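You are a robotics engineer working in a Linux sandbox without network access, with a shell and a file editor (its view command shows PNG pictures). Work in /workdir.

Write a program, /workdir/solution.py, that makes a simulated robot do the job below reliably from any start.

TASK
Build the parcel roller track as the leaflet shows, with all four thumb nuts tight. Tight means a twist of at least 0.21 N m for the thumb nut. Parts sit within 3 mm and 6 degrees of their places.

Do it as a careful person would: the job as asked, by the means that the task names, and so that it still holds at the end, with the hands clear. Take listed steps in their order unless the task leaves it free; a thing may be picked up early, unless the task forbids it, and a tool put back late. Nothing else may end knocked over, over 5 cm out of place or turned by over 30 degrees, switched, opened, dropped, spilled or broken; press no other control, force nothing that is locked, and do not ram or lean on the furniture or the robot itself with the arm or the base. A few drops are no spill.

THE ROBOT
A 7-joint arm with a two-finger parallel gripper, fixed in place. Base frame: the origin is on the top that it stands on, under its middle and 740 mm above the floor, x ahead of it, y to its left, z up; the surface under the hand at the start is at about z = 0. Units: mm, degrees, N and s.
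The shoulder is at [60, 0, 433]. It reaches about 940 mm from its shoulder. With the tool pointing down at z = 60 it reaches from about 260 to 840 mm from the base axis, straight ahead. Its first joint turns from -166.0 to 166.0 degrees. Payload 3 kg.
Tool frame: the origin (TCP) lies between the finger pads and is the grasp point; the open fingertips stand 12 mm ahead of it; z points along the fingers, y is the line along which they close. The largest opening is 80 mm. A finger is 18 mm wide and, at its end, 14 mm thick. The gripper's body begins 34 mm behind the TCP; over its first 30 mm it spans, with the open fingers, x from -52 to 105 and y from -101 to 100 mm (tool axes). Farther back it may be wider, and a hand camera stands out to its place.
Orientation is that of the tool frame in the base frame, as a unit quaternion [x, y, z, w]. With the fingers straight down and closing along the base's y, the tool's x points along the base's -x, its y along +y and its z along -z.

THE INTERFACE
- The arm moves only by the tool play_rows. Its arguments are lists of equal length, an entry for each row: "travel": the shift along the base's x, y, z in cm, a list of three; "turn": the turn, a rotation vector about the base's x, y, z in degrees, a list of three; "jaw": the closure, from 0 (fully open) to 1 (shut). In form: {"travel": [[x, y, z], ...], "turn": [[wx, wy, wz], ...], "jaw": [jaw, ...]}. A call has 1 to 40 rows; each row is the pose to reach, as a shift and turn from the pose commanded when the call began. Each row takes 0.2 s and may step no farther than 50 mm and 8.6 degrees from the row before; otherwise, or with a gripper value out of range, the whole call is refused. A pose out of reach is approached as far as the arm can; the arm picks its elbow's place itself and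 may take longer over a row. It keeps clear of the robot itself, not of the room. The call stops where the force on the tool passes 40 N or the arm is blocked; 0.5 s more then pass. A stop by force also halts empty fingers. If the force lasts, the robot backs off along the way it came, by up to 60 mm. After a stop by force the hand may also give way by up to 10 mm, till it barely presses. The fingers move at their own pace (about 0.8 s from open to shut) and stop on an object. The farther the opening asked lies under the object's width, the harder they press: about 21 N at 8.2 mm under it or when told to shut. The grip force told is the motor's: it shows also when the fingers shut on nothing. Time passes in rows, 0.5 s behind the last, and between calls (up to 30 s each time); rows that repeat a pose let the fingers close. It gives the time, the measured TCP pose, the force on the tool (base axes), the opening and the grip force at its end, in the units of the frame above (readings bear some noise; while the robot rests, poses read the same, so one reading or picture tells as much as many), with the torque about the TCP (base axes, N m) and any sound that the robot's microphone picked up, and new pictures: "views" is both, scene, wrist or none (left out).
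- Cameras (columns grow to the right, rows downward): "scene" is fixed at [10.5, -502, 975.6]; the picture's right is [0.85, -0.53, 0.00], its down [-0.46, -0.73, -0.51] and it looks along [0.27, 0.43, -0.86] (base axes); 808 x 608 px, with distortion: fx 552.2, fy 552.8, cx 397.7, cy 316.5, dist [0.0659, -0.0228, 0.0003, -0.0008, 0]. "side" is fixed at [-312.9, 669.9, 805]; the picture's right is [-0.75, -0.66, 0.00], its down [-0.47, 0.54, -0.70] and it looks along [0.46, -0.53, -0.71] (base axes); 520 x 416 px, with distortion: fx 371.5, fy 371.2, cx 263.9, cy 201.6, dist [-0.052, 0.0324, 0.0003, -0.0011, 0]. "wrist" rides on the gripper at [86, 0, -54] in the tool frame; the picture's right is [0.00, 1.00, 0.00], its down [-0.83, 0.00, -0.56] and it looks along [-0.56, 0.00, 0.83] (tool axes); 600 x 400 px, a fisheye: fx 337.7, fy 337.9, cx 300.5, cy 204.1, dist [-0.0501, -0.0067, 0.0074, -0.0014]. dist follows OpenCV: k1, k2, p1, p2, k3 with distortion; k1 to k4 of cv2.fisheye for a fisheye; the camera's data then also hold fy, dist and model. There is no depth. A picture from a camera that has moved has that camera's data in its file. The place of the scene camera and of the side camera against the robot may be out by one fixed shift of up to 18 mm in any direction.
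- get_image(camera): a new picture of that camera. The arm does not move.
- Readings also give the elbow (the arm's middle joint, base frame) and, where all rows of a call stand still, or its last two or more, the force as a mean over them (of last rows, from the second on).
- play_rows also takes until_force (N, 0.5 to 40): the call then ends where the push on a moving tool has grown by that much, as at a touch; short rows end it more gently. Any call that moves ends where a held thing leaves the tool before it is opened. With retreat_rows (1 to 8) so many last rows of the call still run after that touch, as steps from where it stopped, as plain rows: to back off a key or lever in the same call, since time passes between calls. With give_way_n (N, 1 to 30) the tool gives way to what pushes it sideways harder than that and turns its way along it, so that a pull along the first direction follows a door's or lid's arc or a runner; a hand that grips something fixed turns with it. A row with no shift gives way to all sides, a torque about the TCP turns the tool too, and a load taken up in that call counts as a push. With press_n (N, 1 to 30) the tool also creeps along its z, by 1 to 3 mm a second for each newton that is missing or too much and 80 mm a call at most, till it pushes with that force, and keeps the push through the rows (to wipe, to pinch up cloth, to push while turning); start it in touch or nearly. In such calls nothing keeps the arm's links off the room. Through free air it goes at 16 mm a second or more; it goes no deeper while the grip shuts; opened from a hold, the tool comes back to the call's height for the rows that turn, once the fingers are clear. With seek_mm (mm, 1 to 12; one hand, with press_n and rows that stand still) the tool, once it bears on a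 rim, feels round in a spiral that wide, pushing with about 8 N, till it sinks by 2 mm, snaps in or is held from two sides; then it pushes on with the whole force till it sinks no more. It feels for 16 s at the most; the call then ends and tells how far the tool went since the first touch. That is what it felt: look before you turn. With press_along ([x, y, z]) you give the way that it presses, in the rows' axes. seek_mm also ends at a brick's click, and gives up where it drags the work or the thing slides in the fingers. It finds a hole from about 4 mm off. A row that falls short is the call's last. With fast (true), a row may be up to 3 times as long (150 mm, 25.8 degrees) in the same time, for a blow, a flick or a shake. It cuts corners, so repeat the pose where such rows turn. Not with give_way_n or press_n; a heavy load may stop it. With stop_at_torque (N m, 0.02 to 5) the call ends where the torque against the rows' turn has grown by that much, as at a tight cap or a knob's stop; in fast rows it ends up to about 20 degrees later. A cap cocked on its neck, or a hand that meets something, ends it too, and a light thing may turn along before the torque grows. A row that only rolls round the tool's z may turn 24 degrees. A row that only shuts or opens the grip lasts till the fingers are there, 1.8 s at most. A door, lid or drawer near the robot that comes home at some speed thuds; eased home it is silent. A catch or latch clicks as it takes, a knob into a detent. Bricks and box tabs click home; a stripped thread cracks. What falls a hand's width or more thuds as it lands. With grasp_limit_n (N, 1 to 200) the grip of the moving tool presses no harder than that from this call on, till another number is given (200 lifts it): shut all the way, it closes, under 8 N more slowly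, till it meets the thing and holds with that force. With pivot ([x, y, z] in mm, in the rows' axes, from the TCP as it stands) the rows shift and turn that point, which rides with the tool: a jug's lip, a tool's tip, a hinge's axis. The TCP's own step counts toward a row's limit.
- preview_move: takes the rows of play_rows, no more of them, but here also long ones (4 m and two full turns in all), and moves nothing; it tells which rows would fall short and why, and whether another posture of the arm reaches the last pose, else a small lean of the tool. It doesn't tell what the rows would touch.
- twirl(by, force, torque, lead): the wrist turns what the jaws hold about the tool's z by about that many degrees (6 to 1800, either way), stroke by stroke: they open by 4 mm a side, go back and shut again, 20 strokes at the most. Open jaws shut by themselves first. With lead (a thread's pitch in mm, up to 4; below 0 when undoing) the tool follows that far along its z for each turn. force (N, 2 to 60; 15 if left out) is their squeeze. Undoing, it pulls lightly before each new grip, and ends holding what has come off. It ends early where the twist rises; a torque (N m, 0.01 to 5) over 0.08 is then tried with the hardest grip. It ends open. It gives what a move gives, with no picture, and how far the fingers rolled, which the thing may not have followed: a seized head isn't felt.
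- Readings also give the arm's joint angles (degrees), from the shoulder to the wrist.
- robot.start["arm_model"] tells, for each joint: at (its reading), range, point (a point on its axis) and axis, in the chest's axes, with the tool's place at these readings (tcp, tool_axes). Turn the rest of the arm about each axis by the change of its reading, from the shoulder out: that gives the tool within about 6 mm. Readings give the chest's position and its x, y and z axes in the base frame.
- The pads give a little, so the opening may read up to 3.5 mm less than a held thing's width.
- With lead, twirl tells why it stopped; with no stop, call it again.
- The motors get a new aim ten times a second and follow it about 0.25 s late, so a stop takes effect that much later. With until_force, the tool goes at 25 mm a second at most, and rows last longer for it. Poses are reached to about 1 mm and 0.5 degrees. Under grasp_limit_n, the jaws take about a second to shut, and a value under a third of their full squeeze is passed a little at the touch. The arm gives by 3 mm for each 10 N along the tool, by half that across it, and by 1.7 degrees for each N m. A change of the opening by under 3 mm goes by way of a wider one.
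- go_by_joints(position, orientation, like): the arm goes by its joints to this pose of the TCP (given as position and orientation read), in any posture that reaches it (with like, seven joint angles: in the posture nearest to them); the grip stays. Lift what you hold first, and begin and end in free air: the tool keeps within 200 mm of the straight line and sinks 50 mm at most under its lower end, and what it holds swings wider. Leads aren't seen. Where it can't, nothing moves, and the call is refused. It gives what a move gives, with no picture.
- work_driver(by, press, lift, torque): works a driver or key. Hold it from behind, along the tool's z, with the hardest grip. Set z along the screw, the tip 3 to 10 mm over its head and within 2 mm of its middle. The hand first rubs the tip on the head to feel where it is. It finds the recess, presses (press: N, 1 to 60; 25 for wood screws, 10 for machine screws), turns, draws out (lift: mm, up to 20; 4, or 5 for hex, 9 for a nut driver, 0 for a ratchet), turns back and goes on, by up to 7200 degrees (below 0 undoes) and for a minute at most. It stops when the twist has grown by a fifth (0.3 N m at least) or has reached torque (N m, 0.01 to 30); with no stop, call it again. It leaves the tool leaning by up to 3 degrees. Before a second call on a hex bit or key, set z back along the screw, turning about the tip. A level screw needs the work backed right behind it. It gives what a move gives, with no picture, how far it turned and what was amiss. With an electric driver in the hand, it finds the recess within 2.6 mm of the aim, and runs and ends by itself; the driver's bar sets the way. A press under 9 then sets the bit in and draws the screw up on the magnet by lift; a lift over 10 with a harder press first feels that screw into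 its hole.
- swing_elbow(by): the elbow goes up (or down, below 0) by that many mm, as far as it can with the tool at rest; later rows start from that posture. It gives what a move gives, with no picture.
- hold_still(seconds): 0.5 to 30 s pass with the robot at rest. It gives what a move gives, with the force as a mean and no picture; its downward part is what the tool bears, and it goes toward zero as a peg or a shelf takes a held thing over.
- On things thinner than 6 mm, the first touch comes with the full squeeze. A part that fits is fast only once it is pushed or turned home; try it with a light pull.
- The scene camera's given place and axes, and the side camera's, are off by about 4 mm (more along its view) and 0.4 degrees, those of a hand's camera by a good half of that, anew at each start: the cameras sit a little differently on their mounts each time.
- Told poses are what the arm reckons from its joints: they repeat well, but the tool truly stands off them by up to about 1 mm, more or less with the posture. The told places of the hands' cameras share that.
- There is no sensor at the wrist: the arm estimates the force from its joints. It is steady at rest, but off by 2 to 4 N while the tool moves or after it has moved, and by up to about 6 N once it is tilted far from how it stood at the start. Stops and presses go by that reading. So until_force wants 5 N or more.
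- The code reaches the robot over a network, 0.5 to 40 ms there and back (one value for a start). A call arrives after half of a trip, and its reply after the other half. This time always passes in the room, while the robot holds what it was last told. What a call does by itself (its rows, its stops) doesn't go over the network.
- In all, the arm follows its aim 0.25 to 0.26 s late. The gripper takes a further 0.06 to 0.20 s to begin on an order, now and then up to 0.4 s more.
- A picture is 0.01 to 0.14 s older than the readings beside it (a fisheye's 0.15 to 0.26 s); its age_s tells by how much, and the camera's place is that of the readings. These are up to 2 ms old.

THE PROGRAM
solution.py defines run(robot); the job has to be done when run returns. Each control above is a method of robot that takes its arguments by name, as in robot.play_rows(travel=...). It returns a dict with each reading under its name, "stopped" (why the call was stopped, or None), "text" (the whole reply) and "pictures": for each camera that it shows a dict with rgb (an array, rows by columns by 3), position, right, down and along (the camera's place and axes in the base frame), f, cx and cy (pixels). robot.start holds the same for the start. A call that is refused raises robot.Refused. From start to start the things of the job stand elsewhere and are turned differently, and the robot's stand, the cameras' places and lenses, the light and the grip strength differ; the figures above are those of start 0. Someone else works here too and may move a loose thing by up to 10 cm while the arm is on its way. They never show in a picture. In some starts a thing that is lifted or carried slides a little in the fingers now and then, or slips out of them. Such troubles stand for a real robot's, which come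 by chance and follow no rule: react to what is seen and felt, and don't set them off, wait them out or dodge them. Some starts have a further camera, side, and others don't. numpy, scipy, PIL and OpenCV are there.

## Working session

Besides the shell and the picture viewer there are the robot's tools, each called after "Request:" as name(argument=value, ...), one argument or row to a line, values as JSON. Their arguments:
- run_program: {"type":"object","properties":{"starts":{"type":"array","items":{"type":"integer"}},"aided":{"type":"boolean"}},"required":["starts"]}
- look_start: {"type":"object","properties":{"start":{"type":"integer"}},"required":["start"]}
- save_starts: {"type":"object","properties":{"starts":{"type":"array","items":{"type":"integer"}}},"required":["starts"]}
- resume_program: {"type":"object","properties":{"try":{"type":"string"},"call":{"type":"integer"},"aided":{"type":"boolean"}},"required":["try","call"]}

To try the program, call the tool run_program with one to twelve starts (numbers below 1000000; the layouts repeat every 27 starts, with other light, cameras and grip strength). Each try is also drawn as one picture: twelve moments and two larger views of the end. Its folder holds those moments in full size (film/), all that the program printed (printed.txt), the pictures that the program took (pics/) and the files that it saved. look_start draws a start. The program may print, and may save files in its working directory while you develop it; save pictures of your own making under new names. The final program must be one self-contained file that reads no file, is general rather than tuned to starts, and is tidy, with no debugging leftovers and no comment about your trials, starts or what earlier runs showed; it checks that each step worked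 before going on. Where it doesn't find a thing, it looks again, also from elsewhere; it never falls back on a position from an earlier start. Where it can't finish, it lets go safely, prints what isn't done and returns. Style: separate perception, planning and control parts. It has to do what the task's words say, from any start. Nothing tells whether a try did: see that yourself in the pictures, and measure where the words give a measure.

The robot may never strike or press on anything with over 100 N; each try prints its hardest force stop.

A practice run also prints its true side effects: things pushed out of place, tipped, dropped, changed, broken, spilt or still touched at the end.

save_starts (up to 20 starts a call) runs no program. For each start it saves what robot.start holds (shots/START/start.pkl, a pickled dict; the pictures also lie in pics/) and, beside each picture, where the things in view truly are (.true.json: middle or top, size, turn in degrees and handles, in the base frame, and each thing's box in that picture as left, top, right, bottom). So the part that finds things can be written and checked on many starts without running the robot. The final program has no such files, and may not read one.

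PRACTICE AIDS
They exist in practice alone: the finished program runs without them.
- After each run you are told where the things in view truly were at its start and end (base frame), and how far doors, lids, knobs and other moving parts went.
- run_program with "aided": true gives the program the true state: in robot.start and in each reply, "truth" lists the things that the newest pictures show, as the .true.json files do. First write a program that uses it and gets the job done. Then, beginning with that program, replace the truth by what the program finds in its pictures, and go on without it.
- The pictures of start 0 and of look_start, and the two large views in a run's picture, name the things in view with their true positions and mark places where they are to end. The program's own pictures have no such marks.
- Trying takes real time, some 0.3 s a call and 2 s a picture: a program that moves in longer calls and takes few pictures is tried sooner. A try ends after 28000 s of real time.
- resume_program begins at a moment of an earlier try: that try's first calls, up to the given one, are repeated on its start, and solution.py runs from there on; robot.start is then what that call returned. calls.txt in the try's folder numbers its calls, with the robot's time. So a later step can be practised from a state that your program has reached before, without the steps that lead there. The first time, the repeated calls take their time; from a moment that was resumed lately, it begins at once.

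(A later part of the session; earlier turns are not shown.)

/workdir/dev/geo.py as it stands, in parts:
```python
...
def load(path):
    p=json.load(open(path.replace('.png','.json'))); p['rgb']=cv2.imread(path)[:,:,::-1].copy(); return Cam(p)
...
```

```bash
cd /workdir; sed -n 2400,2700p solution.py
```

```text
        self.arm.grip(pick.opening)
        self.start(pick)
        planned = part.where
        self.scout.refresh(part, views + [self.arm.look()])
        if part.offset_from(planned) > 8 or not are_close(part.where, planned, 8, 6):
            raise Trouble(f"the {part.model.name} lies otherwise than planned for")
        correction = part.where @ inverse(planned)
        return replace(pick, way=[correction @ tool for tool in pick.way])

    def straddle(self, pick):
        """Lowers the open fingers round a part, and returns how far they stay from the pick.

        Where they meet something, they feel for a way a little to either side.
        """
        arm, height = self.arm, BACK_OFF
        arm.move(pick.way[0])
        for side in (0, 2, -2):
            tool = pick.tool @ pose((0, side, 0))
            arm.move(backed_off(tool, height))
            if arm.move(tool, 5, until_force=10) and arm.error(tool) < 3:
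                arm.settle(tool, 0.9)
            miss = (inverse(arm.tool) @ tool)[:3, 3]
            if length(miss[:2]) < 2.5 and miss[2] < 4.2:
                return miss
            height = min(miss[2] + 10, BACK_OFF)
        self.scene.felt += [Box(arm.tool @ pose((0, side * (pick.opening / 2 + 7), 20)), (5, 4, 8))
                            for side in (-1, 1)]
        self.withdraw(pick)
        raise Trouble(f"something was in the way of the fingers at the {pick.part.model.name}")

    def take(self, pick):
        """Closes the fingers round a part and lifts it clear."""
        arm, part = self.arm, pick.part
        self.scene.failed.append(pick.tool)
        miss = self.straddle(pick)
        arm.grip(0)
        if not max(pick.width - 4.5, 1.5) < arm.opening < pick.opening - 1.5:
            self.withdraw(pick)
            raise Trouble(f"the fingers missed the {part.model.name}")
        self.scene.loose.remove(part)
        self.origin, arm.held_at = pick, pick.width
        arm.load = Part(part.model, shifted(pick.held, miss * (1, 0, 1)))
        for tool in plan_exit(self.scene, pick, arm.load):
            arm.lift(tool)
        self.scene.felt, self.scene.failed = [], self.scene.failed[:-1]

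    def withdraw(self, pick):
        """Opens the fingers and backs away along the way of a pick."""
        self.arm.grip(pick.opening)
        for tool in (pick.way[1], pick.hover):
            self.arm.move(tool, 15)

    def sight_load(self):
        """Checks by eye how the part sits in the fingers, and returns the view."""
        view = self.arm.look()
        seen = fit_held(self.arm.load, view)
        if seen.support > HELD_SUPPORT:
            self.arm.load = seen
        return view

    def carry(self, step):
        """Brings the held part over its seat and returns the errand, if the grip suits it."""
        for attempt in range(4):
            planned = self.arm.load
            errand = plan_place(self.scene, step, planned.where)
            if errand.hover is None:
                return None
            self.start(errand)
            view = self.sight_load().behind(self.arm.carried_solids())
            if attempt == 0 and not self.scout.frame_stands([view], 3):
                self.scout.gauge()
            elif length(rotation_vector(self.arm.load.where @ inverse(planned.where))) < 5:
                return errand
        return None

    def insert(self, step, errand, offset):
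        """Lowers the held part past its ledges, and tells whether it got down to its drop."""
        arm, seat = self.arm, self.scene.frame @ errand.seat @ pose(offset)

        def tool_at(height):
            return raised(seat, height) @ inverse(arm.load.where)

        def height():
            return arm.tool[2, 3] - tool_at(0)[2, 3]

        def sink(to):
            goal = raised(arm.tool, to - height())
            if height() > to + 0.8 and arm.move(goal, 4, until_force=12) and arm.error(goal) > 4:
                self.scene.failed.append(errand.tool)
            return height() < to + 1.8

        entry = tool_at(max(step.ledges[0] + 2, errand.drop))
        arm.move(raised(entry, errand.way[0][2, 3] - entry[2, 3]))
        if not arm.move(entry, 6, until_force=15):
            return False
        if arm.error(entry) > 4:
            self.scene.failed.append(errand.tool)
            return False
        arm.settle(entry, 0.6)
        for ledge in step.ledges:
            if ledge > errand.drop and sink(ledge + 2):
                arm.wiggle(min(7, height() - errand.drop), 1.5)
                if step.kind.is_ring and height() > ledge - 2.5:
                    arm.rows(np.zeros((2, 3)), press_n=6, seek_mm=4, press_along=[0, 0, -1])
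                if height() > ledge - 2:
                    return False
        if not sink(errand.drop) and height() > step.ledges[-1] - 3:
            return False
        self.sight_load()
        ends = apply(inverse(seat) @ arm.carried_part().where, step.kind.ends)
        return ends[:, 2].max() < max(errand.drop + 3, step.ledges[-1] - 3)

    def deliver(self, step):
        """Puts the held part on its seat and returns that seat, or None if it won't go there."""
        arm = self.arm
        for shift in step.shifts:
            errand = self.carry(step)
            if errand is None:
                return None
            is_down = self.insert(step, errand, (shift, 0, 0))
            if is_down:
                arm.grip(errand.opening)
            arm.rise(errand.way[0][2, 3])
            if apart(arm.tool, errand.hover) > 10:
                arm.move(errand.hover)
            if is_down:
                return errand.seat
            self.scout.gauge()
        return None

    def set_down(self):
        """Leaves the held part on the bare table, or else where it was taken from."""
        arm, opening = self.arm, self.origin.opening
        errand = plan_set_down(self.scene, arm.load, opening)
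        errand = self.origin if errand.hover is None else errand
        self.start(errand)
        for tool in errand.way[:2]:
            arm.move(tool)
        arm.move(errand.tool, 5, until_force=10)
        part = arm.carried_part()
        self.withdraw(replace(errand, opening=opening))
        self.scout.search(part)

    def fit_part(self):
        """Fetches the next part and puts it in its place, unless another has to make way."""
        hemmed_in = plan_clearing(self.scene, self.todo)
        if hemmed_in:
            self.take(self.approach(*hemmed_in))
            return
        step, part = plan_next(self.scene, self.todo)
        if part is None:
            self.scout.survey(self.todo)
            raise Trouble(f"no {step.kind.name} was in sight")
        self.take(self.approach(part, step))
        seat = self.deliver(step)
        if seat is None:
            raise Trouble(f"the {step.kind.name} has to be gripped anew")
        self.tick_off(step)

    def tick_off(self, step):
        self.todo.remove(step)
        self.scene.failed = []
        self.scene.built.append(Part(step.kind, step.seat))
        self.slack += [step] * (step.kind is THUMB_NUT)
        self.check(step, 0.8 * step.play)

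    def check(self, step, expected):
        """Tells how high a step's part stands over its seat; if it is off it, the step reopens."""
        found, seat = self.scout.inspect(step, expected), self.scene.frame @ step.seat
        is_seen = found.support > SEAT_SUPPORT
        if is_seen and found.offset_from(seat) < step.play:
            return found.where[2, 3] - seat[2, 3]
        self.scene.built = [part for part in self.scene.built if part.where is not step.seat]
        self.todo.insert(0, step)
        self.slack = [other for other in self.slack if other is not step]
        if not is_seen:
            raise Loss(found, "is not to be seen in its place")
        self.scene.loose.append(found)
        raise Trouble(f"the {step.kind.name} did not settle in its place")

    def reach_stud(self, top):
        """Sets the open fingers round the top of a stud, and returns the errand that led there."""
        arm, errand = self.arm, plan_spin(self.scene, top)
        if errand.hover is None:
            raise Trouble("the hand has no room at a stud")
        arm.grip(errand.opening)
        self.start(errand)
        arm.move(errand.way[0])
        arm.move(errand.tool, 5, until_force=12)
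        if arm.error(errand.tool) > 3:
            self.scene.failed.append(errand.tool)
            self.leave_stud(errand)
            self.scout.gauge()
            raise Trouble("the fingers did not get round a stud")
        return errand

    def leave_stud(self, errand):
        self.arm.grip(errand.opening)
        self.arm.roll(heading((inverse(self.arm.tool) @ errand.tool)[:3, 0]))
        self.arm.rise(errand.way[0][2, 3])
        self.arm.move(errand.hover)

    def draw_frame_out(self, top, shift):
        """Pulls the frame by one of its studs."""
        self.pulls += 1
        errand = self.reach_stud(top)
        self.arm.grip(0)
        self.arm.move(shifted(self.arm.tool, shift), 4)
        self.leave_stud(errand)
        self.scout.relocate([])

    def run_down(self, errand):
        """Turns the nut between the fingers till stroke after stroke stalls right at its start."""
        arm, first, stalls = self.arm, errand.tool @ pose(yaw=-errand.stroke / 2), []
        while len(stalls) < MOST_TURNS * 360 / errand.stroke:
            back = inverse(arm.tool) @ first
            arm.roll(heading(back[:3, 0]), back[2, 3])
            arm.settle(first, 1.0)
            arm.grip(0)
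            if abs(arm.opening - THUMB_NUT.width) > 5:
                break
            start = arm.tool
            has_stopped = not arm.roll(errand.stroke, 0.6, stop_at_torque=NUT_TORQUE)
            turned = heading((inverse(start) @ arm.tool)[:3, 0])
            stalls.append(has_stopped and turned < STALL_ANGLE)
            arm.grip(errand.opening)
            if sum(stalls[-5:]) == 4:
                return True
        return False

    def tighten(self, step):
        errand = self.reach_stud(self.scene.frame @ step.seat)
        has_stalled = self.run_down(errand)
        self.leave_stud(errand)
        if self.check(step, NUT_PLAY) > NUT_PLAY or not has_stalled:
            raise Trouble("a nut is not tight yet")
        self.slack.remove(step)

    def advance(self):
        if self.scene is None:
            self.scout.survey(self.todo)
        elif self.arm.load:
            self.set_down()
        elif self.pulls < MOST_PULLS and plan_pull(self.scene):
            self.draw_frame_out(*plan_pull(self.scene))
        elif self.slack:
            self.tighten(self.slack[0])
        else:
            self.fit_part()

    def has_landed(self, lost):
        """Whether a lost part has dropped onto a seat that is due, which then counts as filled."""
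        for step in due_steps(self.todo):
            if (step.kind is lost.model and apart(lost.where, self.scene.frame @ step.seat) < 35
                    and self.scout.inspect(step, np.inf).support > 2 * SEAT_SUPPORT):
                self.tick_off(step)
                return True
        return False

    def recover(self):
        """Gets the hand clear after a setback, and looks for a part that has been lost."""
        if not self.arm.load:
            self.arm.grip(self.arm.opening + 4)
        self.arm.rise(SAFE_HEIGHT)
        lost, self.lost = self.lost, None
        if lost and not self.has_landed(lost) and not self.scout.search(lost):
            self.scout.survey(self.todo)

    def build(self):
        is_upset, setbacks = False, 0
        while (self.todo or self.slack) and setbacks < MOST_SETBACKS:
            try:
                if is_upset:
                    self.recover()
                is_upset = False
                self.advance()
            except self.mishaps as error:
                print(f"Setback: {error}.")
                self.lost = error.part if isinstance(error, Loss) else self.lost
                is_upset, setbacks = True, setbacks + 1

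    def finish(self):
        """Lets go of what is held, takes the hand away and tells what is left undone."""
        try:
            if self.arm.load:
                self.set_down()
            self.arm.rise(SAFE_HEIGHT + 60)
        except self.mishaps as error:
            print(f"Setback: {error}.")
        for step in self.todo:
            print(f"Not done: one {step.kind.name} is not in its place.")
        for _ in self.slack:
            print("Not done: one thumb nut is not tight.")
        if not self.todo and not self.slack:
            print("The roller track is built and its four nuts are tight.")


def run(robot):
    builder = Builder(robot)
    builder.build()
    builder.finish()
```

Request:
run_program(
  starts=[231,232,233,239],
)

```text
start 231: the program ran to its end; ended at 1990 s after 1217 calls; force stops 3, the hardest at 40 N; side effects: none; picture: runs/054_start231/film.png
truly, at the start (base frame, mm): track frame middle [346.0, 138.0, 45.0], turned -94.0 degrees; steel roller middle [210.0, 448.0, 23.0], turned 0.0 degrees; steel roller middle [260.0, 450.0, 23.0], turned 0.0 degrees; steel roller middle [310.0, 450.0, 23.0], turned 0.0 degrees; steel roller middle [128.0, 433.0, 15.0], turned -4.0 degrees; brake roller middle [460.0, 450.0, 23.0], turned 0.0 degrees; steel roller middle [236.0, 655.0, 15.0], turned -87.0 degrees; brake roller middle [585.0, 422.0, 19.0], turned 69.0 degrees; end stop middle [335.0, 590.0, 33.0], turned -90.0 degrees; keeper bar middle [370.0, -92.0, 20.0], turned 0.0 degrees; guide rail middle [370.0, -176.0, 24.0], turned 0.0 degrees; keeper bar middle [370.0, -134.0, 20.0], turned 0.0 degrees; guide rail middle [370.0, -218.0, 24.0], turned 0.0 degrees; spacer middle [563.0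, -368.0, 10.0], turned -103.0 degrees; spacer middle [175.0, -411.0, 10.0], turned 140.0 degrees; spacer middle [458.0, -414.0, 10.0], turned 42.0 degrees
truly, at the end (base frame, mm): track frame middle [345.0, 138.0, 45.0], turned -94.0 degrees; steel roller middle [353.0, 236.0, 34.0], turned -94.0 degrees; steel roller middle [347.0, 151.0, 34.0], turned -94.0 degrees; steel roller middle [340.0, 68.0, 34.0], turned -94.0 degrees; steel roller middle [350.0, 194.0, 34.0], turned -94.0 degrees; brake roller middle [343.0, 110.0, 34.0], turned -94.0 degrees; steel roller middle [355.0, 277.0, 34.0], turned -94.0 degrees; brake roller middle [337.0, 26.0, 34.0], turned -94.0 degrees; end stop middle [334.0, -9.0, 55.0], turned 86.0 degrees; keeper bar middle [268.0, 143.0, 42.0], turned 86.0 degrees; guide rail middle [267.0, 144.0, 70.0], turned 86.0 degrees; keeper bar middle [423.0, 131.0, 42.0], turned 86.0 degrees; guide rail middle [423.0, 131.0, 70.0], turned 86.0 degrees; spacer middle [410.0, -40.0, 54.0], turned 101.0 degrees; spacer middle [280.0, 315.0, 54.0], turned 106.0 degrees; spacer middle [436.0, 303.0, 54.0], turned -12.0 degrees
Setback: something was in the way of the fingers at the thumb nut.
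Setback: something was in the way of the fingers at the thumb nut.
The roller track is built and its four nuts are tight.

start 232: the program ran to its end; ended at 2110 s after 1291 calls; force stops 0; side effects: none; picture: runs/054_start232/film.png
truly, at the start (base frame, mm): track frame middle [317.0, 302.0, 45.0], turned -96.0 degrees; steel roller middle [151.0, 666.0, 15.0], turned 16.0 degrees; steel roller middle [119.0, 278.0, 15.0], turned -36.0 degrees; steel roller middle [310.0, 600.0, 23.0], turned 0.0 degrees; steel roller middle [360.0, 600.0, 23.0], turned 0.0 degrees; brake roller middle [460.0, 600.0, 23.0], turned 0.0 degrees; steel roller middle [410.0, 600.0, 23.0], turned 0.0 degrees; brake roller middle [510.0, 600.0, 23.0], turned 0.0 degrees; end stop middle [335.0, 740.0, 33.0], turned -90.0 degrees; keeper bar middle [370.0, 58.0, 20.0], turned 0.0 degrees; guide rail middle [370.0, -26.0, 24.0], turned 0.0 degrees; keeper bar middle [370.0, 16.0, 20.0], turned 0.0 degrees; guide rail middle [367.0, -78.0, 24.0], turned -1.0 degrees; spacer middle [464.0, -215.0, 10.0], turned -131.0 degrees; spacer middle [405.0, -161.0, 18.0], turned -170.0 degrees; spacer middle [376.0, -257.0, 10.0], turned 160.0 degrees
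truly, at the end (base frame, mm): track frame middle [315.0, 303.0, 45.0], turned -95.0 degrees; steel roller middle [329.0, 442.0, 34.0], turned -95.0 degrees; steel roller middle [309.0, 234.0, 34.0], turned -95.0 degrees; steel roller middle [321.0, 359.0, 34.0], turned -95.0 degrees; steel roller middle [324.0, 401.0, 34.0], turned 85.0 degrees; brake roller middle [313.0, 275.0, 34.0], turned 85.0 degrees; steel roller middle [317.0, 317.0, 34.0], turned -95.0 degrees; brake roller middle [305.0, 192.0, 34.0], turned -95.0 degrees; end stop middle [300.0, 157.0, 55.0], turned 85.0 degrees; keeper bar middle [237.0, 310.0, 42.0], turned 85.0 degrees; guide rail middle [393.0, 295.0, 70.0], turned 85.0 degrees; keeper bar middle [393.0, 295.0, 42.0], turned -95.0 degrees; guide rail middle [238.0, 309.0, 70.0], turned -95.0 degrees; spacer middle [409.0, 466.0, 54.0], turned -113.0 degrees; spacer middle [254.0, 481.0, 54.0], turned 94.0 degrees; spacer middle [222.0, 139.0, 54.0], turned -14.0 degrees
Setback: the keeper bar slipped out of the fingers.
Setback: a nut is not tight yet.
The roller track is built and its four nuts are tight.

start 233: the program ran to its end; ended at 3076 s after 2058 calls; force stops 0; side effects: none; picture: runs/054_start233/film.png
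truly, at the start (base frame, mm): track frame middle [285.0, 214.0, 45.0], turned 92.0 degrees; steel roller middle [67.0, 543.0, 15.0], turned 69.0 degrees; steel roller middle [39.0, 277.0, 15.0], turned -58.0 degrees; steel roller middle [260.0, 500.0, 23.0], turned 0.0 degrees; steel roller middle [540.0, 510.0, 19.0], turned 99.0 degrees; brake roller middle [410.0, 500.0, 23.0], turned 0.0 degrees; steel roller middle [360.0, 500.0, 23.0], turned 0.0 degrees; brake roller middle [483.0, 657.0, 15.0], turned 104.0 degrees; end stop middle [285.0, 640.0, 33.0], turned -90.0 degrees; keeper bar middle [318.0, -47.0, 20.0], turned 0.0 degrees; guide rail middle [320.0, -126.0, 24.0], turned 0.0 degrees; keeper bar middle [320.0, -84.0, 20.0], turned 0.0 degrees; guide rail middle [320.0, -168.0, 24.0], turned 0.0 degrees; spacer middle [245.0, -351.0, 10.0], turned 91.0 degrees; spacer middle [591.0, -175.0, 10.0], turned 98.0 degrees; spacer middle [106.0, -280.0, 10.0], turned 82.0 degrees
truly, at the end (base frame, mm): track frame middle [284.0, 212.0, 45.0], turned 92.0 degrees; steel roller middle [289.0, 73.0, 34.0], turned 92.0 degrees; steel roller middle [282.0, 282.0, 34.0], turned -88.0 degrees; steel roller middle [286.0, 157.0, 34.0], turned 92.0 degrees; steel roller middle [285.0, 199.0, 34.0], turned -88.0 degrees; brake roller middle [284.0, 241.0, 34.0], turned 92.0 degrees; steel roller middle [288.0, 115.0, 34.0], turned -88.0 degrees; brake roller middle [281.0, 324.0, 34.0], turned -88.0 degrees; end stop middle [280.0, 359.0, 55.0], turned -88.0 degrees; keeper bar middle [362.0, 216.0, 42.0], turned 92.0 degrees; guide rail middle [207.0, 209.0, 70.0], turned 92.0 degrees; keeper bar middle [207.0, 210.0, 42.0], turned -88.0 degrees; guide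 rail middle [362.0, 214.0, 70.0], turned 92.0 degrees; spacer middle [368.0, 43.0, 54.0], turned -78.0 degrees; spacer middle [201.0, 382.0, 54.0], turned -29.0 degrees; spacer middle [357.0, 387.0, 54.0], turned 134.0 degrees
Setback: the guide rail did not settle in its place.
Setback: the fingers did not get round a stud.
Setback: the fingers did not get round a stud.
Setback: a nut is not tight yet.
Setback: a nut is not tight yet.
Setback: the hand cannot get at the thumb nut.
Setback: the hand cannot get at the thumb nut.
The roller track is built and its four nuts are tight.

start 239: the program ran to its end; ended at 2435 s after 1426 calls; force stops 0; side effects: none; picture: runs/054_start239/film.png
truly, at the start (base frame, mm): track frame middle [302.0, 268.0, 45.0], turned -88.0 degrees; steel roller middle [-11.0, 644.0, 15.0], turned -33.0 degrees; steel roller middle [110.0, 540.0, 15.0], turned 18.0 degrees; steel roller middle [260.0, 600.0, 23.0], turned 0.0 degrees; steel roller middle [310.0, 600.0, 23.0], turned 0.0 degrees; brake roller middle [410.0, 600.0, 23.0], turned 0.0 degrees; steel roller middle [360.0, 600.0, 23.0], turned 0.0 degrees; brake roller middle [547.0, 594.0, 19.0], turned -86.0 degrees; end stop middle [285.0, 740.0, 33.0], turned -90.0 degrees; keeper bar middle [320.0, 58.0, 20.0], turned 0.0 degrees; guide rail middle [319.0, -27.0, 24.0], turned 0.0 degrees; keeper bar middle [320.0, 16.0, 20.0], turned 0.0 degrees; guide rail middle [362.0, -140.0, 14.0], turned -178.0 degrees; spacer middle [216.0, -221.0, 8.0], turned -7.0 degrees; spacer middle [273.0, -248.0, 10.0], turned 166.0 degrees; spacer middle [339.0, -270.0, 10.0], turned -61.0 degrees
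truly, at the end (base frame, mm): track frame middle [300.0, 268.0, 45.0], turned -89.0 degrees; steel roller middle [297.0, 408.0, 34.0], turned -88.0 degrees; steel roller middle [302.0, 198.0, 34.0], turned -88.0 degrees; steel roller middle [298.0, 365.0, 34.0], turned -88.0 degrees; steel roller middle [299.0, 324.0, 34.0], turned -89.0 degrees; brake roller middle [301.0, 240.0, 34.0], turned -89.0 degrees; steel roller middle [299.0, 282.0, 34.0], turned 91.0 degrees; brake roller middle [304.0, 156.0, 34.0], turned 92.0 degrees; end stop middle [303.0, 121.0, 55.0], turned 92.0 degrees; keeper bar middle [377.0, 269.0, 42.0], turned -88.0 degrees; guide rail middle [377.0, 270.0, 70.0], turned 91.0 degrees; keeper bar middle [222.0, 266.0, 42.0], turned -88.0 degrees; guide rail middle [222.0, 266.0, 70.0], turned 92.0 degrees; spacer middle [382.0, 97.0, 54.0], turned -13.0 degrees; spacer middle [226.0, 93.0, 54.0], turned -101.0 degrees; spacer middle [217.0, 437.0, 54.0], turned -95.0 degrees
Setback: something was in the way of the fingers at the steel roller.
Setback: the brake roller slipped out of the fingers.
Setback: something was in the way of the fingers at the steel roller.
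Setback: the spacer has to be gripped anew.
Setback: there is no free way for the arm.
Setback: something was in the way of the fingers at the thumb nut.
The roller track is built and its four nuts are tight.
```

View /workdir/runs/054_start233/film.png

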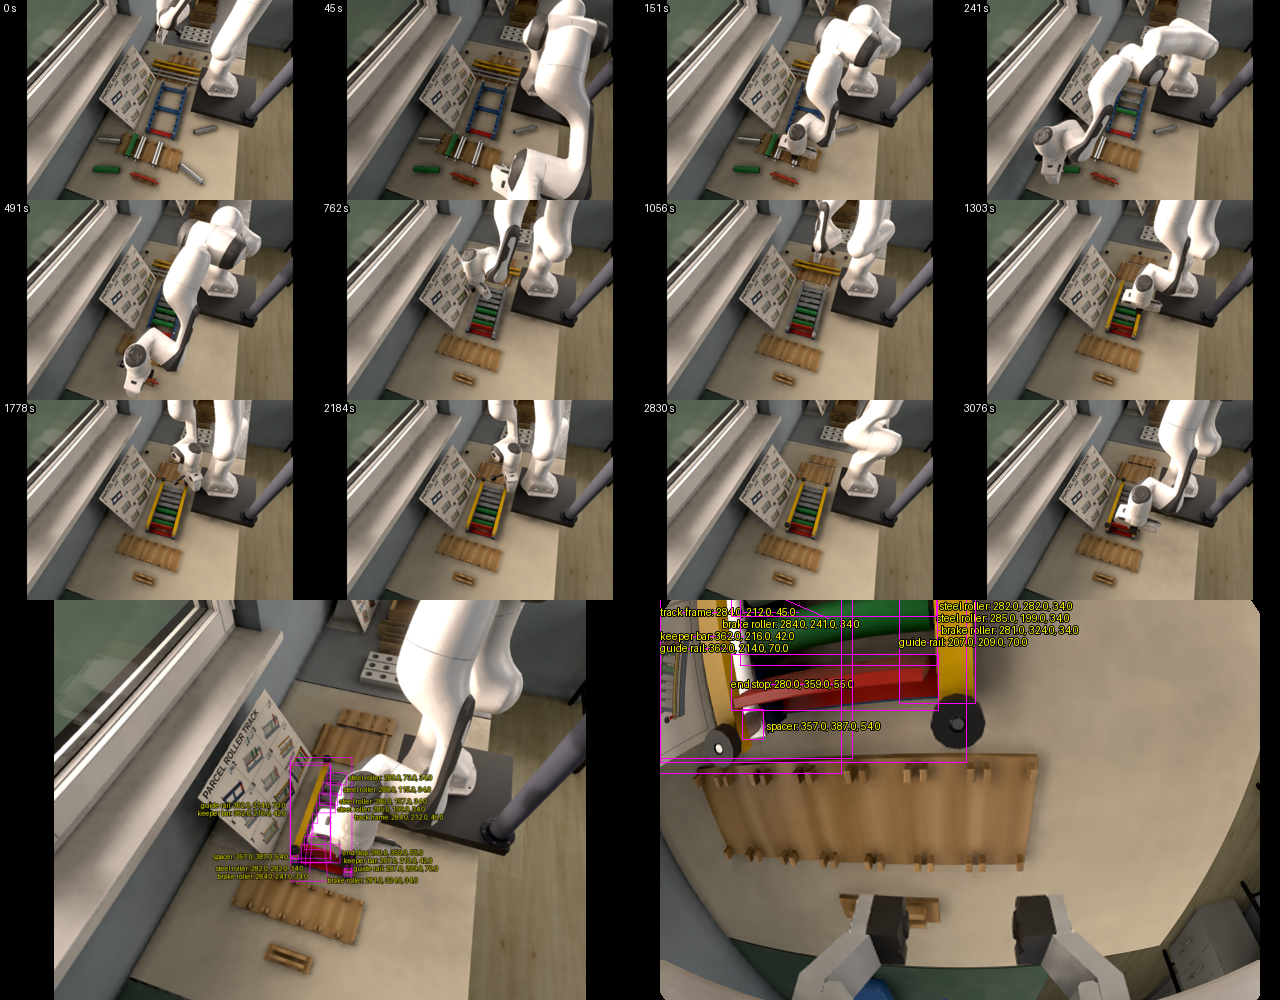

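View /workdir/runs/054_start231/film.png

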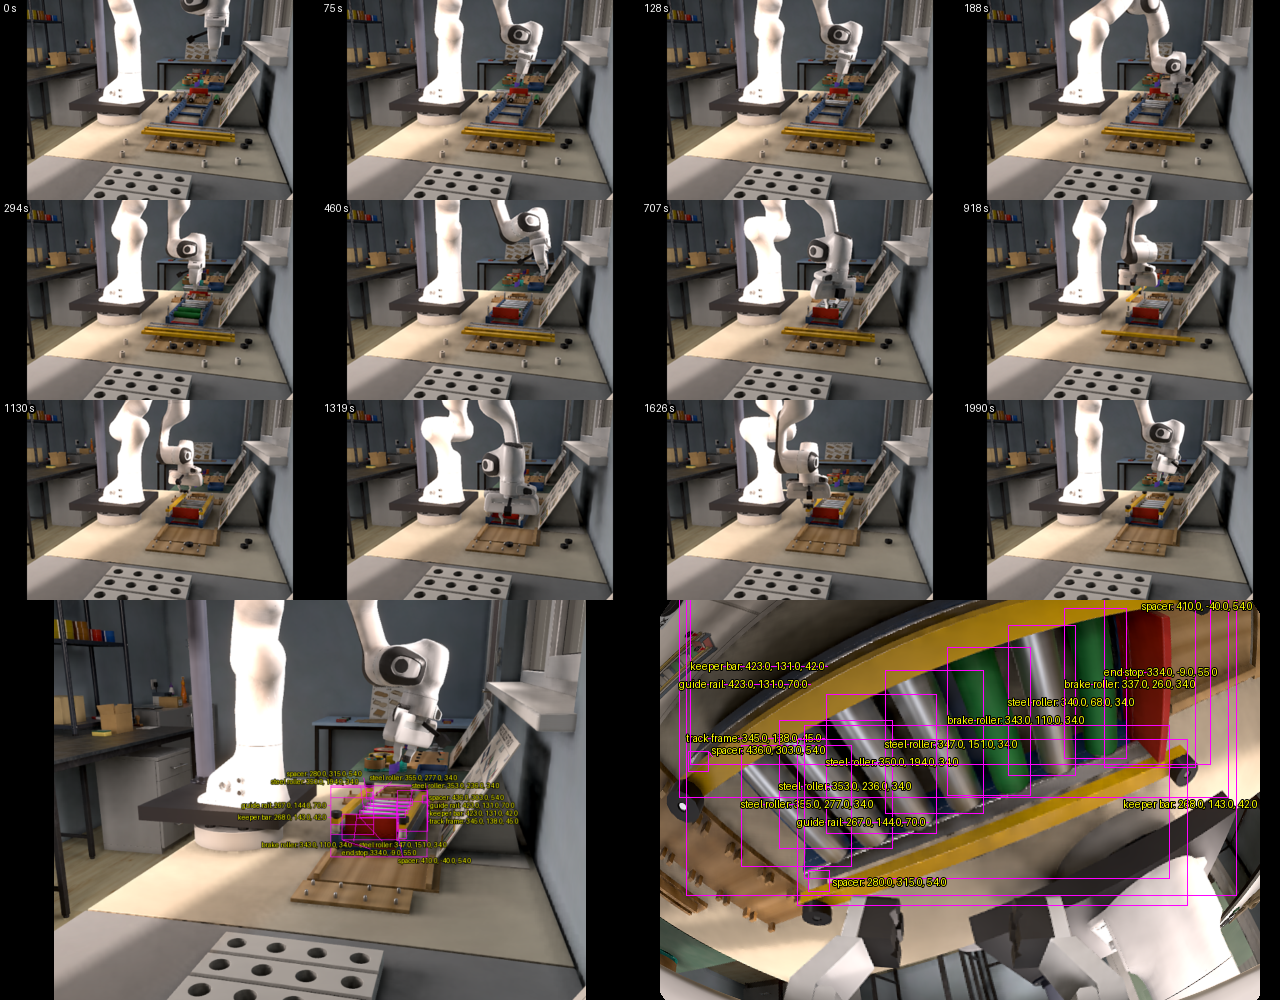

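View /workdir/runs/054_start232/film.png

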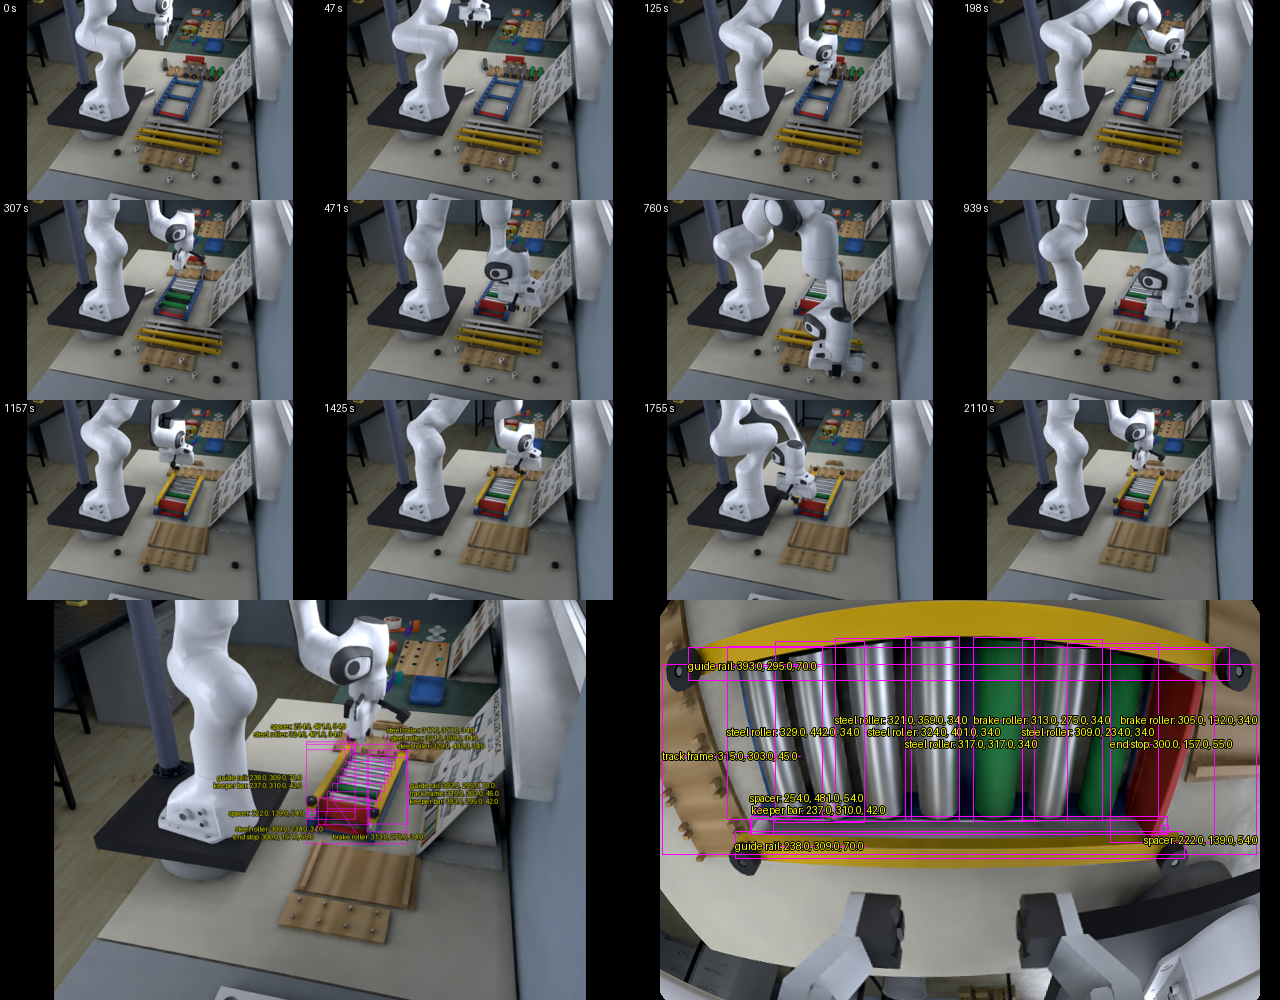

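View /workdir/runs/054_start239/film.png

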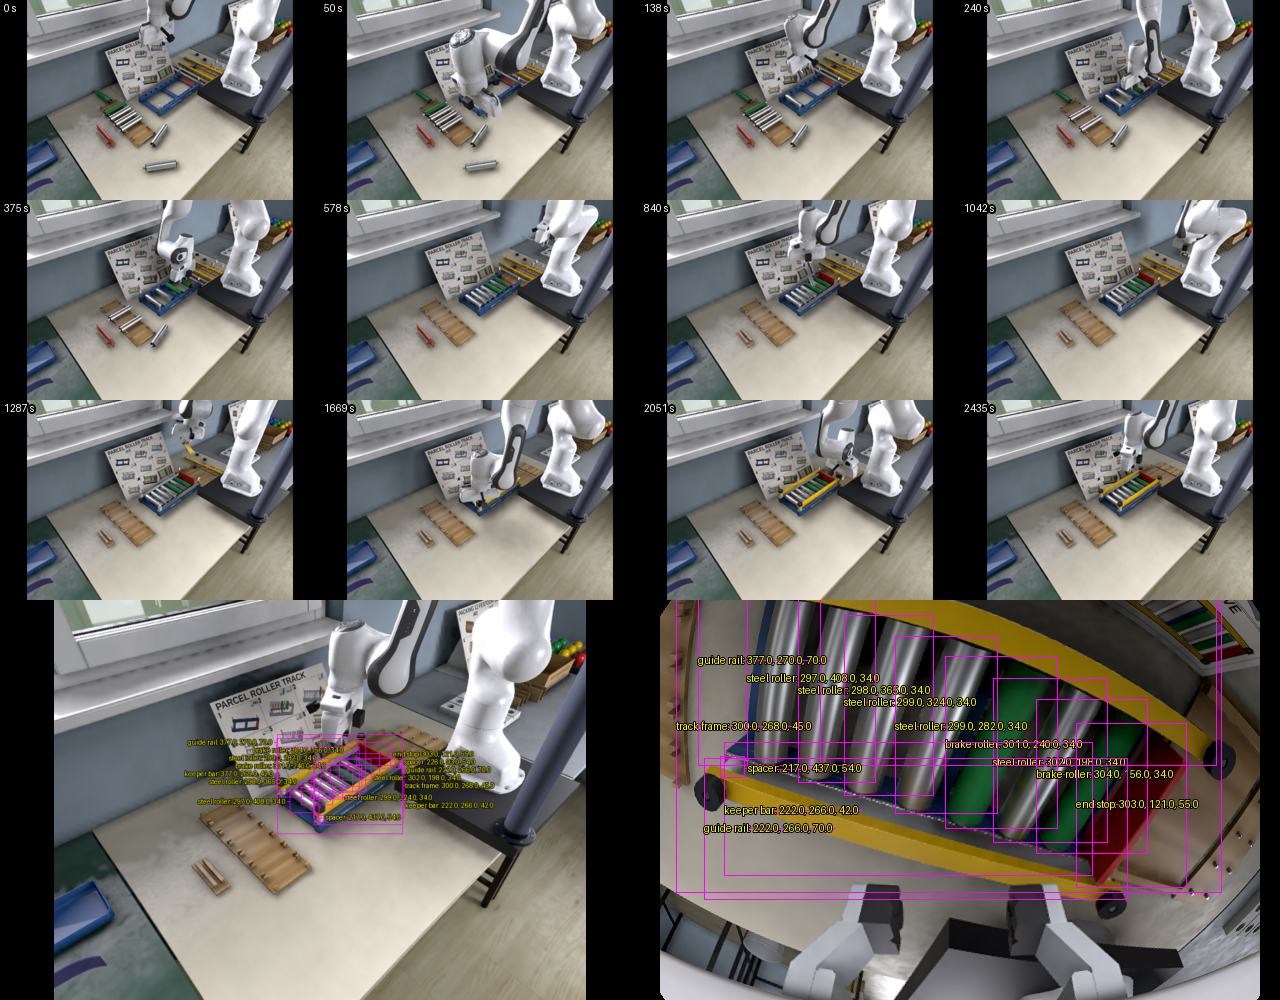

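```bash
cd /workdir/runs; ls 054_start233 054_start233/film; ls 054_start233/pics | tail -20; tail -30 054_start233/calls.txt
```

```text
054_start233:
calls.txt
film
film.png
pics
printed.txt
solution.py

054_start233/film:
00_0s.png
01_45s.png
02_151s.png
03_241s.png
04_491s.png
05_762s.png
06_1056s.png
07_1303s.png
08_1778s.png
09_2184s.png
10_2830s.png
11_3076s.png
941_wrist.json
941_wrist.png
944_wrist.json
944_wrist.png
948_wrist.json
948_wrist.png
953_wrist.json
953_wrist.png
965_wrist.json
965_wrist.png
972_wrist.json
972_wrist.png
975_wrist.json
975_wrist.png
980_wrist.json
980_wrist.png
995_wrist.json
995_wrist.png
998_wrist.json
998_wrist.png
2029 3039.0 s play_rows
2030 3039.9 s play_rows
2031 3040.8 s play_rows
2032 3042.2 s play_rows
2033 3043.1 s play_rows
2034 3044.3 s play_rows
2035 3045.2 s play_rows
2036 3046.5 s play_rows
2037 3047.4 s play_rows
2038 3048.7 s play_rows
2039 3049.6 s play_rows
2040 3051.3 s play_rows
2041 3052.4 s play_rows
2042 3053.9 s play_rows
2043 3055.0 s play_rows
2044 3056.3 s play_rows
2045 3057.2 s play_rows
2046 3057.9 s play_rows
2047 3059.2 s play_rows
2048 3060.5 s play_rows
2049 3061.4 s play_rows
2050 3062.1 s play_rows
2051 3063.6 s go_by_joints
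2052 3064.2 s play_rows
2053 3067.0 s go_by_joints
2054 3069.5 s go_by_joints
2055 3070.2 s play_rows
2056 3073.6 s go_by_joints
2057 3074.3 s play_rows
2058 3075.8 s play_rows
```

```bash
cd /workdir; cat runs/054_start233/pics/998_wrist.json | head -40; ls dev/*.py | head -60; ls runs/054_start233/pics | sed 's/_wrist.*//;s/_side.*//;s/_scene.*//' | sort -n -u | tail -70 | tr '\n' ' '
```

```text
{"position": [408.7, 222.1, 228.3], "right": [-0.2919, -0.9281, 0.2313], "down": [-0.67, 0.371, 0.643], "along": [-0.6825, 0.0327, -0.7302], "f": 337.7, "cx": 300.5, "cy": 204.1, "fy": 337.9, "dist": [-0.0501, -0.0067, 0.0074, -0.0014], "model": "fisheye", "age_s": 0.201}dev/all.py
dev/build.py
dev/cal.py
dev/dbg.py
dev/dims.py
dev/drop.py
dev/e.py
dev/e1.py
dev/e2.py
dev/e3.py
dev/e4.py
dev/ed.py
dev/exp.py
dev/exp1.py
dev/exp10.py
dev/exp10r.py
dev/exp11.py
dev/exp12.py
dev/exp13.py
dev/exp14.py
dev/exp15.py
dev/exp16.py
dev/exp17.py
dev/exp18.py
dev/exp19.py
dev/exp2.py
dev/exp3.py
dev/exp4.py
dev/exp5.py
dev/exp6.py
dev/exp7.py
dev/exp8.py
dev/exp9.py
dev/exp_base.py
dev/final_try.py
dev/final_v1.py
dev/final_v2.py
dev/geo.py
dev/kin0.py
dev/lib.py
dev/mini.py
dev/mont.py
dev/rec.py
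dev/t1.py
dev/t10.py
dev/t100.py
dev/t101.py
dev/t102.py
dev/t103.py
dev/t104.py
dev/t105.py
dev/t11.py
dev/t12.py
dev/t13.py
dev/t14.py
dev/t15.py
dev/t16.py
dev/t17.py
dev/t18.py
dev/t19.py
687 691 698 705 708 712 715 718 721 725 728 731 740 743 749 754 761 764 766 769 772 782 788 791 793 796 939 941 944 948 953 965 972 975 980 995 998 1012 1015 1308 1312 1315 1317 1670 1674 1677 1679 1805 1808 1811 1817 1823 1838 1843 1846 1848 1965 1967 1971 1976 1980 1983 1997 2003 2006 2008 2124 2126 2129 2131 
```

```bash
cd /workdir; grep -n -E "^NUT_SEAT|^STUDS|NUT_SEAT =|STUDS =|THUMB_NUT =|NUT_OPENING" solution.py | head; sed -n 418,470p solution.py; sed -n 1638,1673p solution.py
```

```text
448:THUMB_NUT = ring("thumb nut", [Rod.upright(13.8, (-3.5, 7.5)), Rod.upright(8, (-7.5, -3.5))], 4.1,
453:STUDS = list(itertools.product((-172, 172), (-78, 78)))
1638:STUD_SHOULDER, NUT_SEAT, NUT_OPENING = 70.0, 83.5, 35.0
2030:    hand, best, errands = hand_spheres(NUT_OPENING), Errand(), []
2039:            errands.append(Errand(cost, way, opening=NUT_OPENING, stroke=stroke))
def ring(name, solids, bore, **traits):
    """A part that goes over a stud; the first of its solids is the widest and the uppermost."""
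    radius, top = solids[0].half[0], solids[0].frame[2, 3] + solids[0].half[2]
    stances = [Stance((top, top + 9), (radius, radius)),
               Stance((top, top + 9), (radius, radius), sway=(30, 30)),
               Stance((radius - 1, radius + 9), (top, radius), pose(pitch=90), (0, 8)),
               Stance((20, 62), (radius, radius), sway=(20, 20)),
               Stance((20, 62), (top, radius), pose(pitch=90), (0, 8))]
    return Kind(name, solids + [Bore.upright(bore, (-top, top))], None, 1.5,
                half=(radius, radius, top), stances=stances, righting=27,
                pitches=(0, 15, -15, 28, 38, 47, -38, -47),
                twins=[pose(yaw=yaw) for yaw in range(0, 360, 20)], **traits)


STEEL_ROLLER = roller("steel roller", None)
BRAKE_ROLLER = roller("brake roller", green)
END_STOP = Kind("end stop", [Box.spanning((-62, 62), (-4, 4), (-25, 25)),
                             Box.spanning((62, 78), (-4, 4), (-25, -16)),
                             Box.spanning((-78, -62), (-4, 4), (-25, -16))],
                red, 2.5, look=red, sure=0.3, half=(78, 4, 25),
                stances=[Stance((25, 38), (64, 9)), Stance((4, 4), (62, 25), pose(roll=90)),
                         Stance((10, 36), (62, 24), pose(roll=90), (25, 12)),
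                         Stance((36, 62), (62, 24), pose(roll=90), (25, 12)),
                         Stance((25, 38), (70, 9), pose(roll=180), (9, 3))],
                rises=(19, 21, 24), slides=(0, 20, -20, 40, -40),
                skews=[pose(roll=roll) for roll in (-6, 6, -12, 12, -18, 18)])
KEEPER_BAR = bar("keeper bar", 4, None, grey, (4, 6.5, 9.5))
GUIDE_RAIL = bar("guide rail", 12, yellowish, yellow, (4, 6.5))
SPACER = ring("spacer", [Rod.upright(9, (-10, 10))], 4.4,
              look=whiteness, sure=0.43, rises=(11,))
THUMB_NUT = ring("thumb nut", [Rod.upright(13.8, (-3.5, 7.5)), Rod.upright(8, (-7.5, -3.5))], 4.1,
                 look=darkness, sure=0.52, rises=(10.5,))
KINDS = [GUIDE_RAIL, KEEPER_BAR, BRAKE_ROLLER, STEEL_ROLLER, END_STOP, THUMB_NUT, SPACER]

RAIL_TOP, STUD_TOP = 40.0, 90.0
STUDS = list(itertools.product((-172, 172), (-78, 78)))
NOTCHES = [-140 + 42 * index for index in range(7)] + [147]


def frame_model():
    """The frame: x points to its red end."""
    solids = [Box.spanning((-185, 185), y, (4, RAIL_TOP)) for y in ((-88, -68), (68, 88))]
    solids += [Box.spanning((x - 15, x + 15), (-68, 68), (4, 11.5)) for x in (-165, 0, 165)]
    solids += [Rod.upright(3.95, (RAIL_TOP, STUD_TOP), stud) for stud in STUDS]
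    lines = [((x + lip, 68.5 * side, RAIL_TOP), (x + lip, 79 * side, RAIL_TOP))
             for x, lip, side in itertools.product(NOTCHES, (-6.4, 6.4), (-1, 1))]
    return Model("frame", solids, None, 3.0, lines)


FRAME = frame_model()


def finger_solids(opening):
STUD_SHOULDER, NUT_SEAT, NUT_OPENING = 70.0, 83.5, 35.0


@dataclass(eq=False)
class Step:
    """A part's place in the frame's axes.

    On its way down the part can catch at the ledges, and it may be let go at any of the drops;
    both are heights above its seat. It then stays within play of the seat. Each attempt to put
    it in aims at the next of the shifts along its length.
    """
    kind: Kind
    seat: np.ndarray
    ledges: tuple
    drops: tuple
    play: float = 3.5
    shifts: tuple = (0, 0, 0)


def leaflet_steps():
    def on_studs(kind, z, drops, places):
        ledges = [ledge + kind.half[2] - z for ledge in (STUD_TOP, STUD_SHOULDER)]
        shifts = (0, 0, 3, -3, 6, -6) if kind.is_bar else (0, 0, 0)
        return [Step(kind, pose((*at, z)), ledges, drops, shifts=shifts) for at in places]

    rollers = [STEEL_ROLLER] * 4 + [BRAKE_ROLLER, STEEL_ROLLER, BRAKE_ROLLER]
    rails = [(0, -78), (0, 78)]
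    return ([Step(rollers[slot], pose((NOTCHES[slot], 0, 34), 90), (10,), (4, 17.5),
                  play=4, shifts=(0, 0, 4, -4)) for slot in (0, 2, 4, 6, 1, 3, 5)]
            + [Step(END_STOP, pose((NOTCHES[-1], 0, 55), 90), (10,), (2,), play=3)]
            + on_studs(KEEPER_BAR, 42, (14, 22, 27, 36), rails)
            + on_studs(SPACER, 54, (2, 12, 22, 32), STUDS)
            + on_studs(GUIDE_RAIL, 70, (1, 8, 13), rails)
            + [Step(THUMB_NUT, pose((*at, NUT_SEAT)), (14,), (8,), play=11) for at in STUDS])
```

```bash
cd /workdir; cat > dev/nutsheet.py <<'E'
import json, glob, re, sys, numpy as np, cv2
runs = {'054_start231':(345,138,-94),'054_start232':(315,303,-95.2),'054_start233':(284,212,92),'054_start239':(300,268,-88.6)}
rows=[]
for run,(x,y,a) in runs.items():
    files=sorted(glob.glob(f'runs/{run}/pics/*_wrist.json'),key=lambda f:int(re.findall(r'(\d+)_wrist',f)[0]))
    c,s=np.cos(np.radians(a)),np.sin(np.radians(a))
    for sx in(-172,172):
        for sy in(-78,78):
            p=np.array([x+c*sx-s*sy,y+s*sx+c*sy,84.])
            tiles=[]
            for f in files[::-1]:
                j=json.load(open(f)); R=np.array([j['right'],j['down'],j['along']]); e=np.array(j['position'])
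                q=R@(p-e); d=np.linalg.norm(q)
                if q[2]<=0 or d>330: continue
                K=np.array([[j['f'],0,j['cx']],[0,j['fy'],j['cy']],[0,0,1]])
                uv=cv2.fisheye.projectPoints(q.reshape(1,1,3),np.zeros(3),np.zeros(3),K,np.array(j['dist']))[0].ravel()
                if not(20<uv[0]<580 and 15<uv[1]<330): continue
                im=cv2.imread(f.replace('.json','.png'))
                r=30*j['f']/d
                M=np.array([[75/r,0,75-uv[0]*75/r],[0,75/r,75-uv[1]*75/r]])
                t=cv2.warpAffine(im,M,(150,150),flags=cv2.INTER_CUBIC)
                t=(255*(t/255.)**0.7).astype(np.uint8)
                cv2.putText(t,f"{run[-3:]} #{re.findall(r'(\d+)_wrist',f)[0]}",(2,12),0,0.4,(0,255,255),1)
                tiles.append(t)
                if len(tiles)==2: break
            while len(tiles)<2: tiles.append(np.zeros((150,150,3),np.uint8))
            rows.append(np.hstack(tiles))
cv2.imwrite('v/nuts.png',np.vstack([np.hstack(rows[i*4:i*4+4]) for i in range(4)]))
E
python3 dev/nutsheet.py 2>&1 | tail -5
```

```text
(no output)
```

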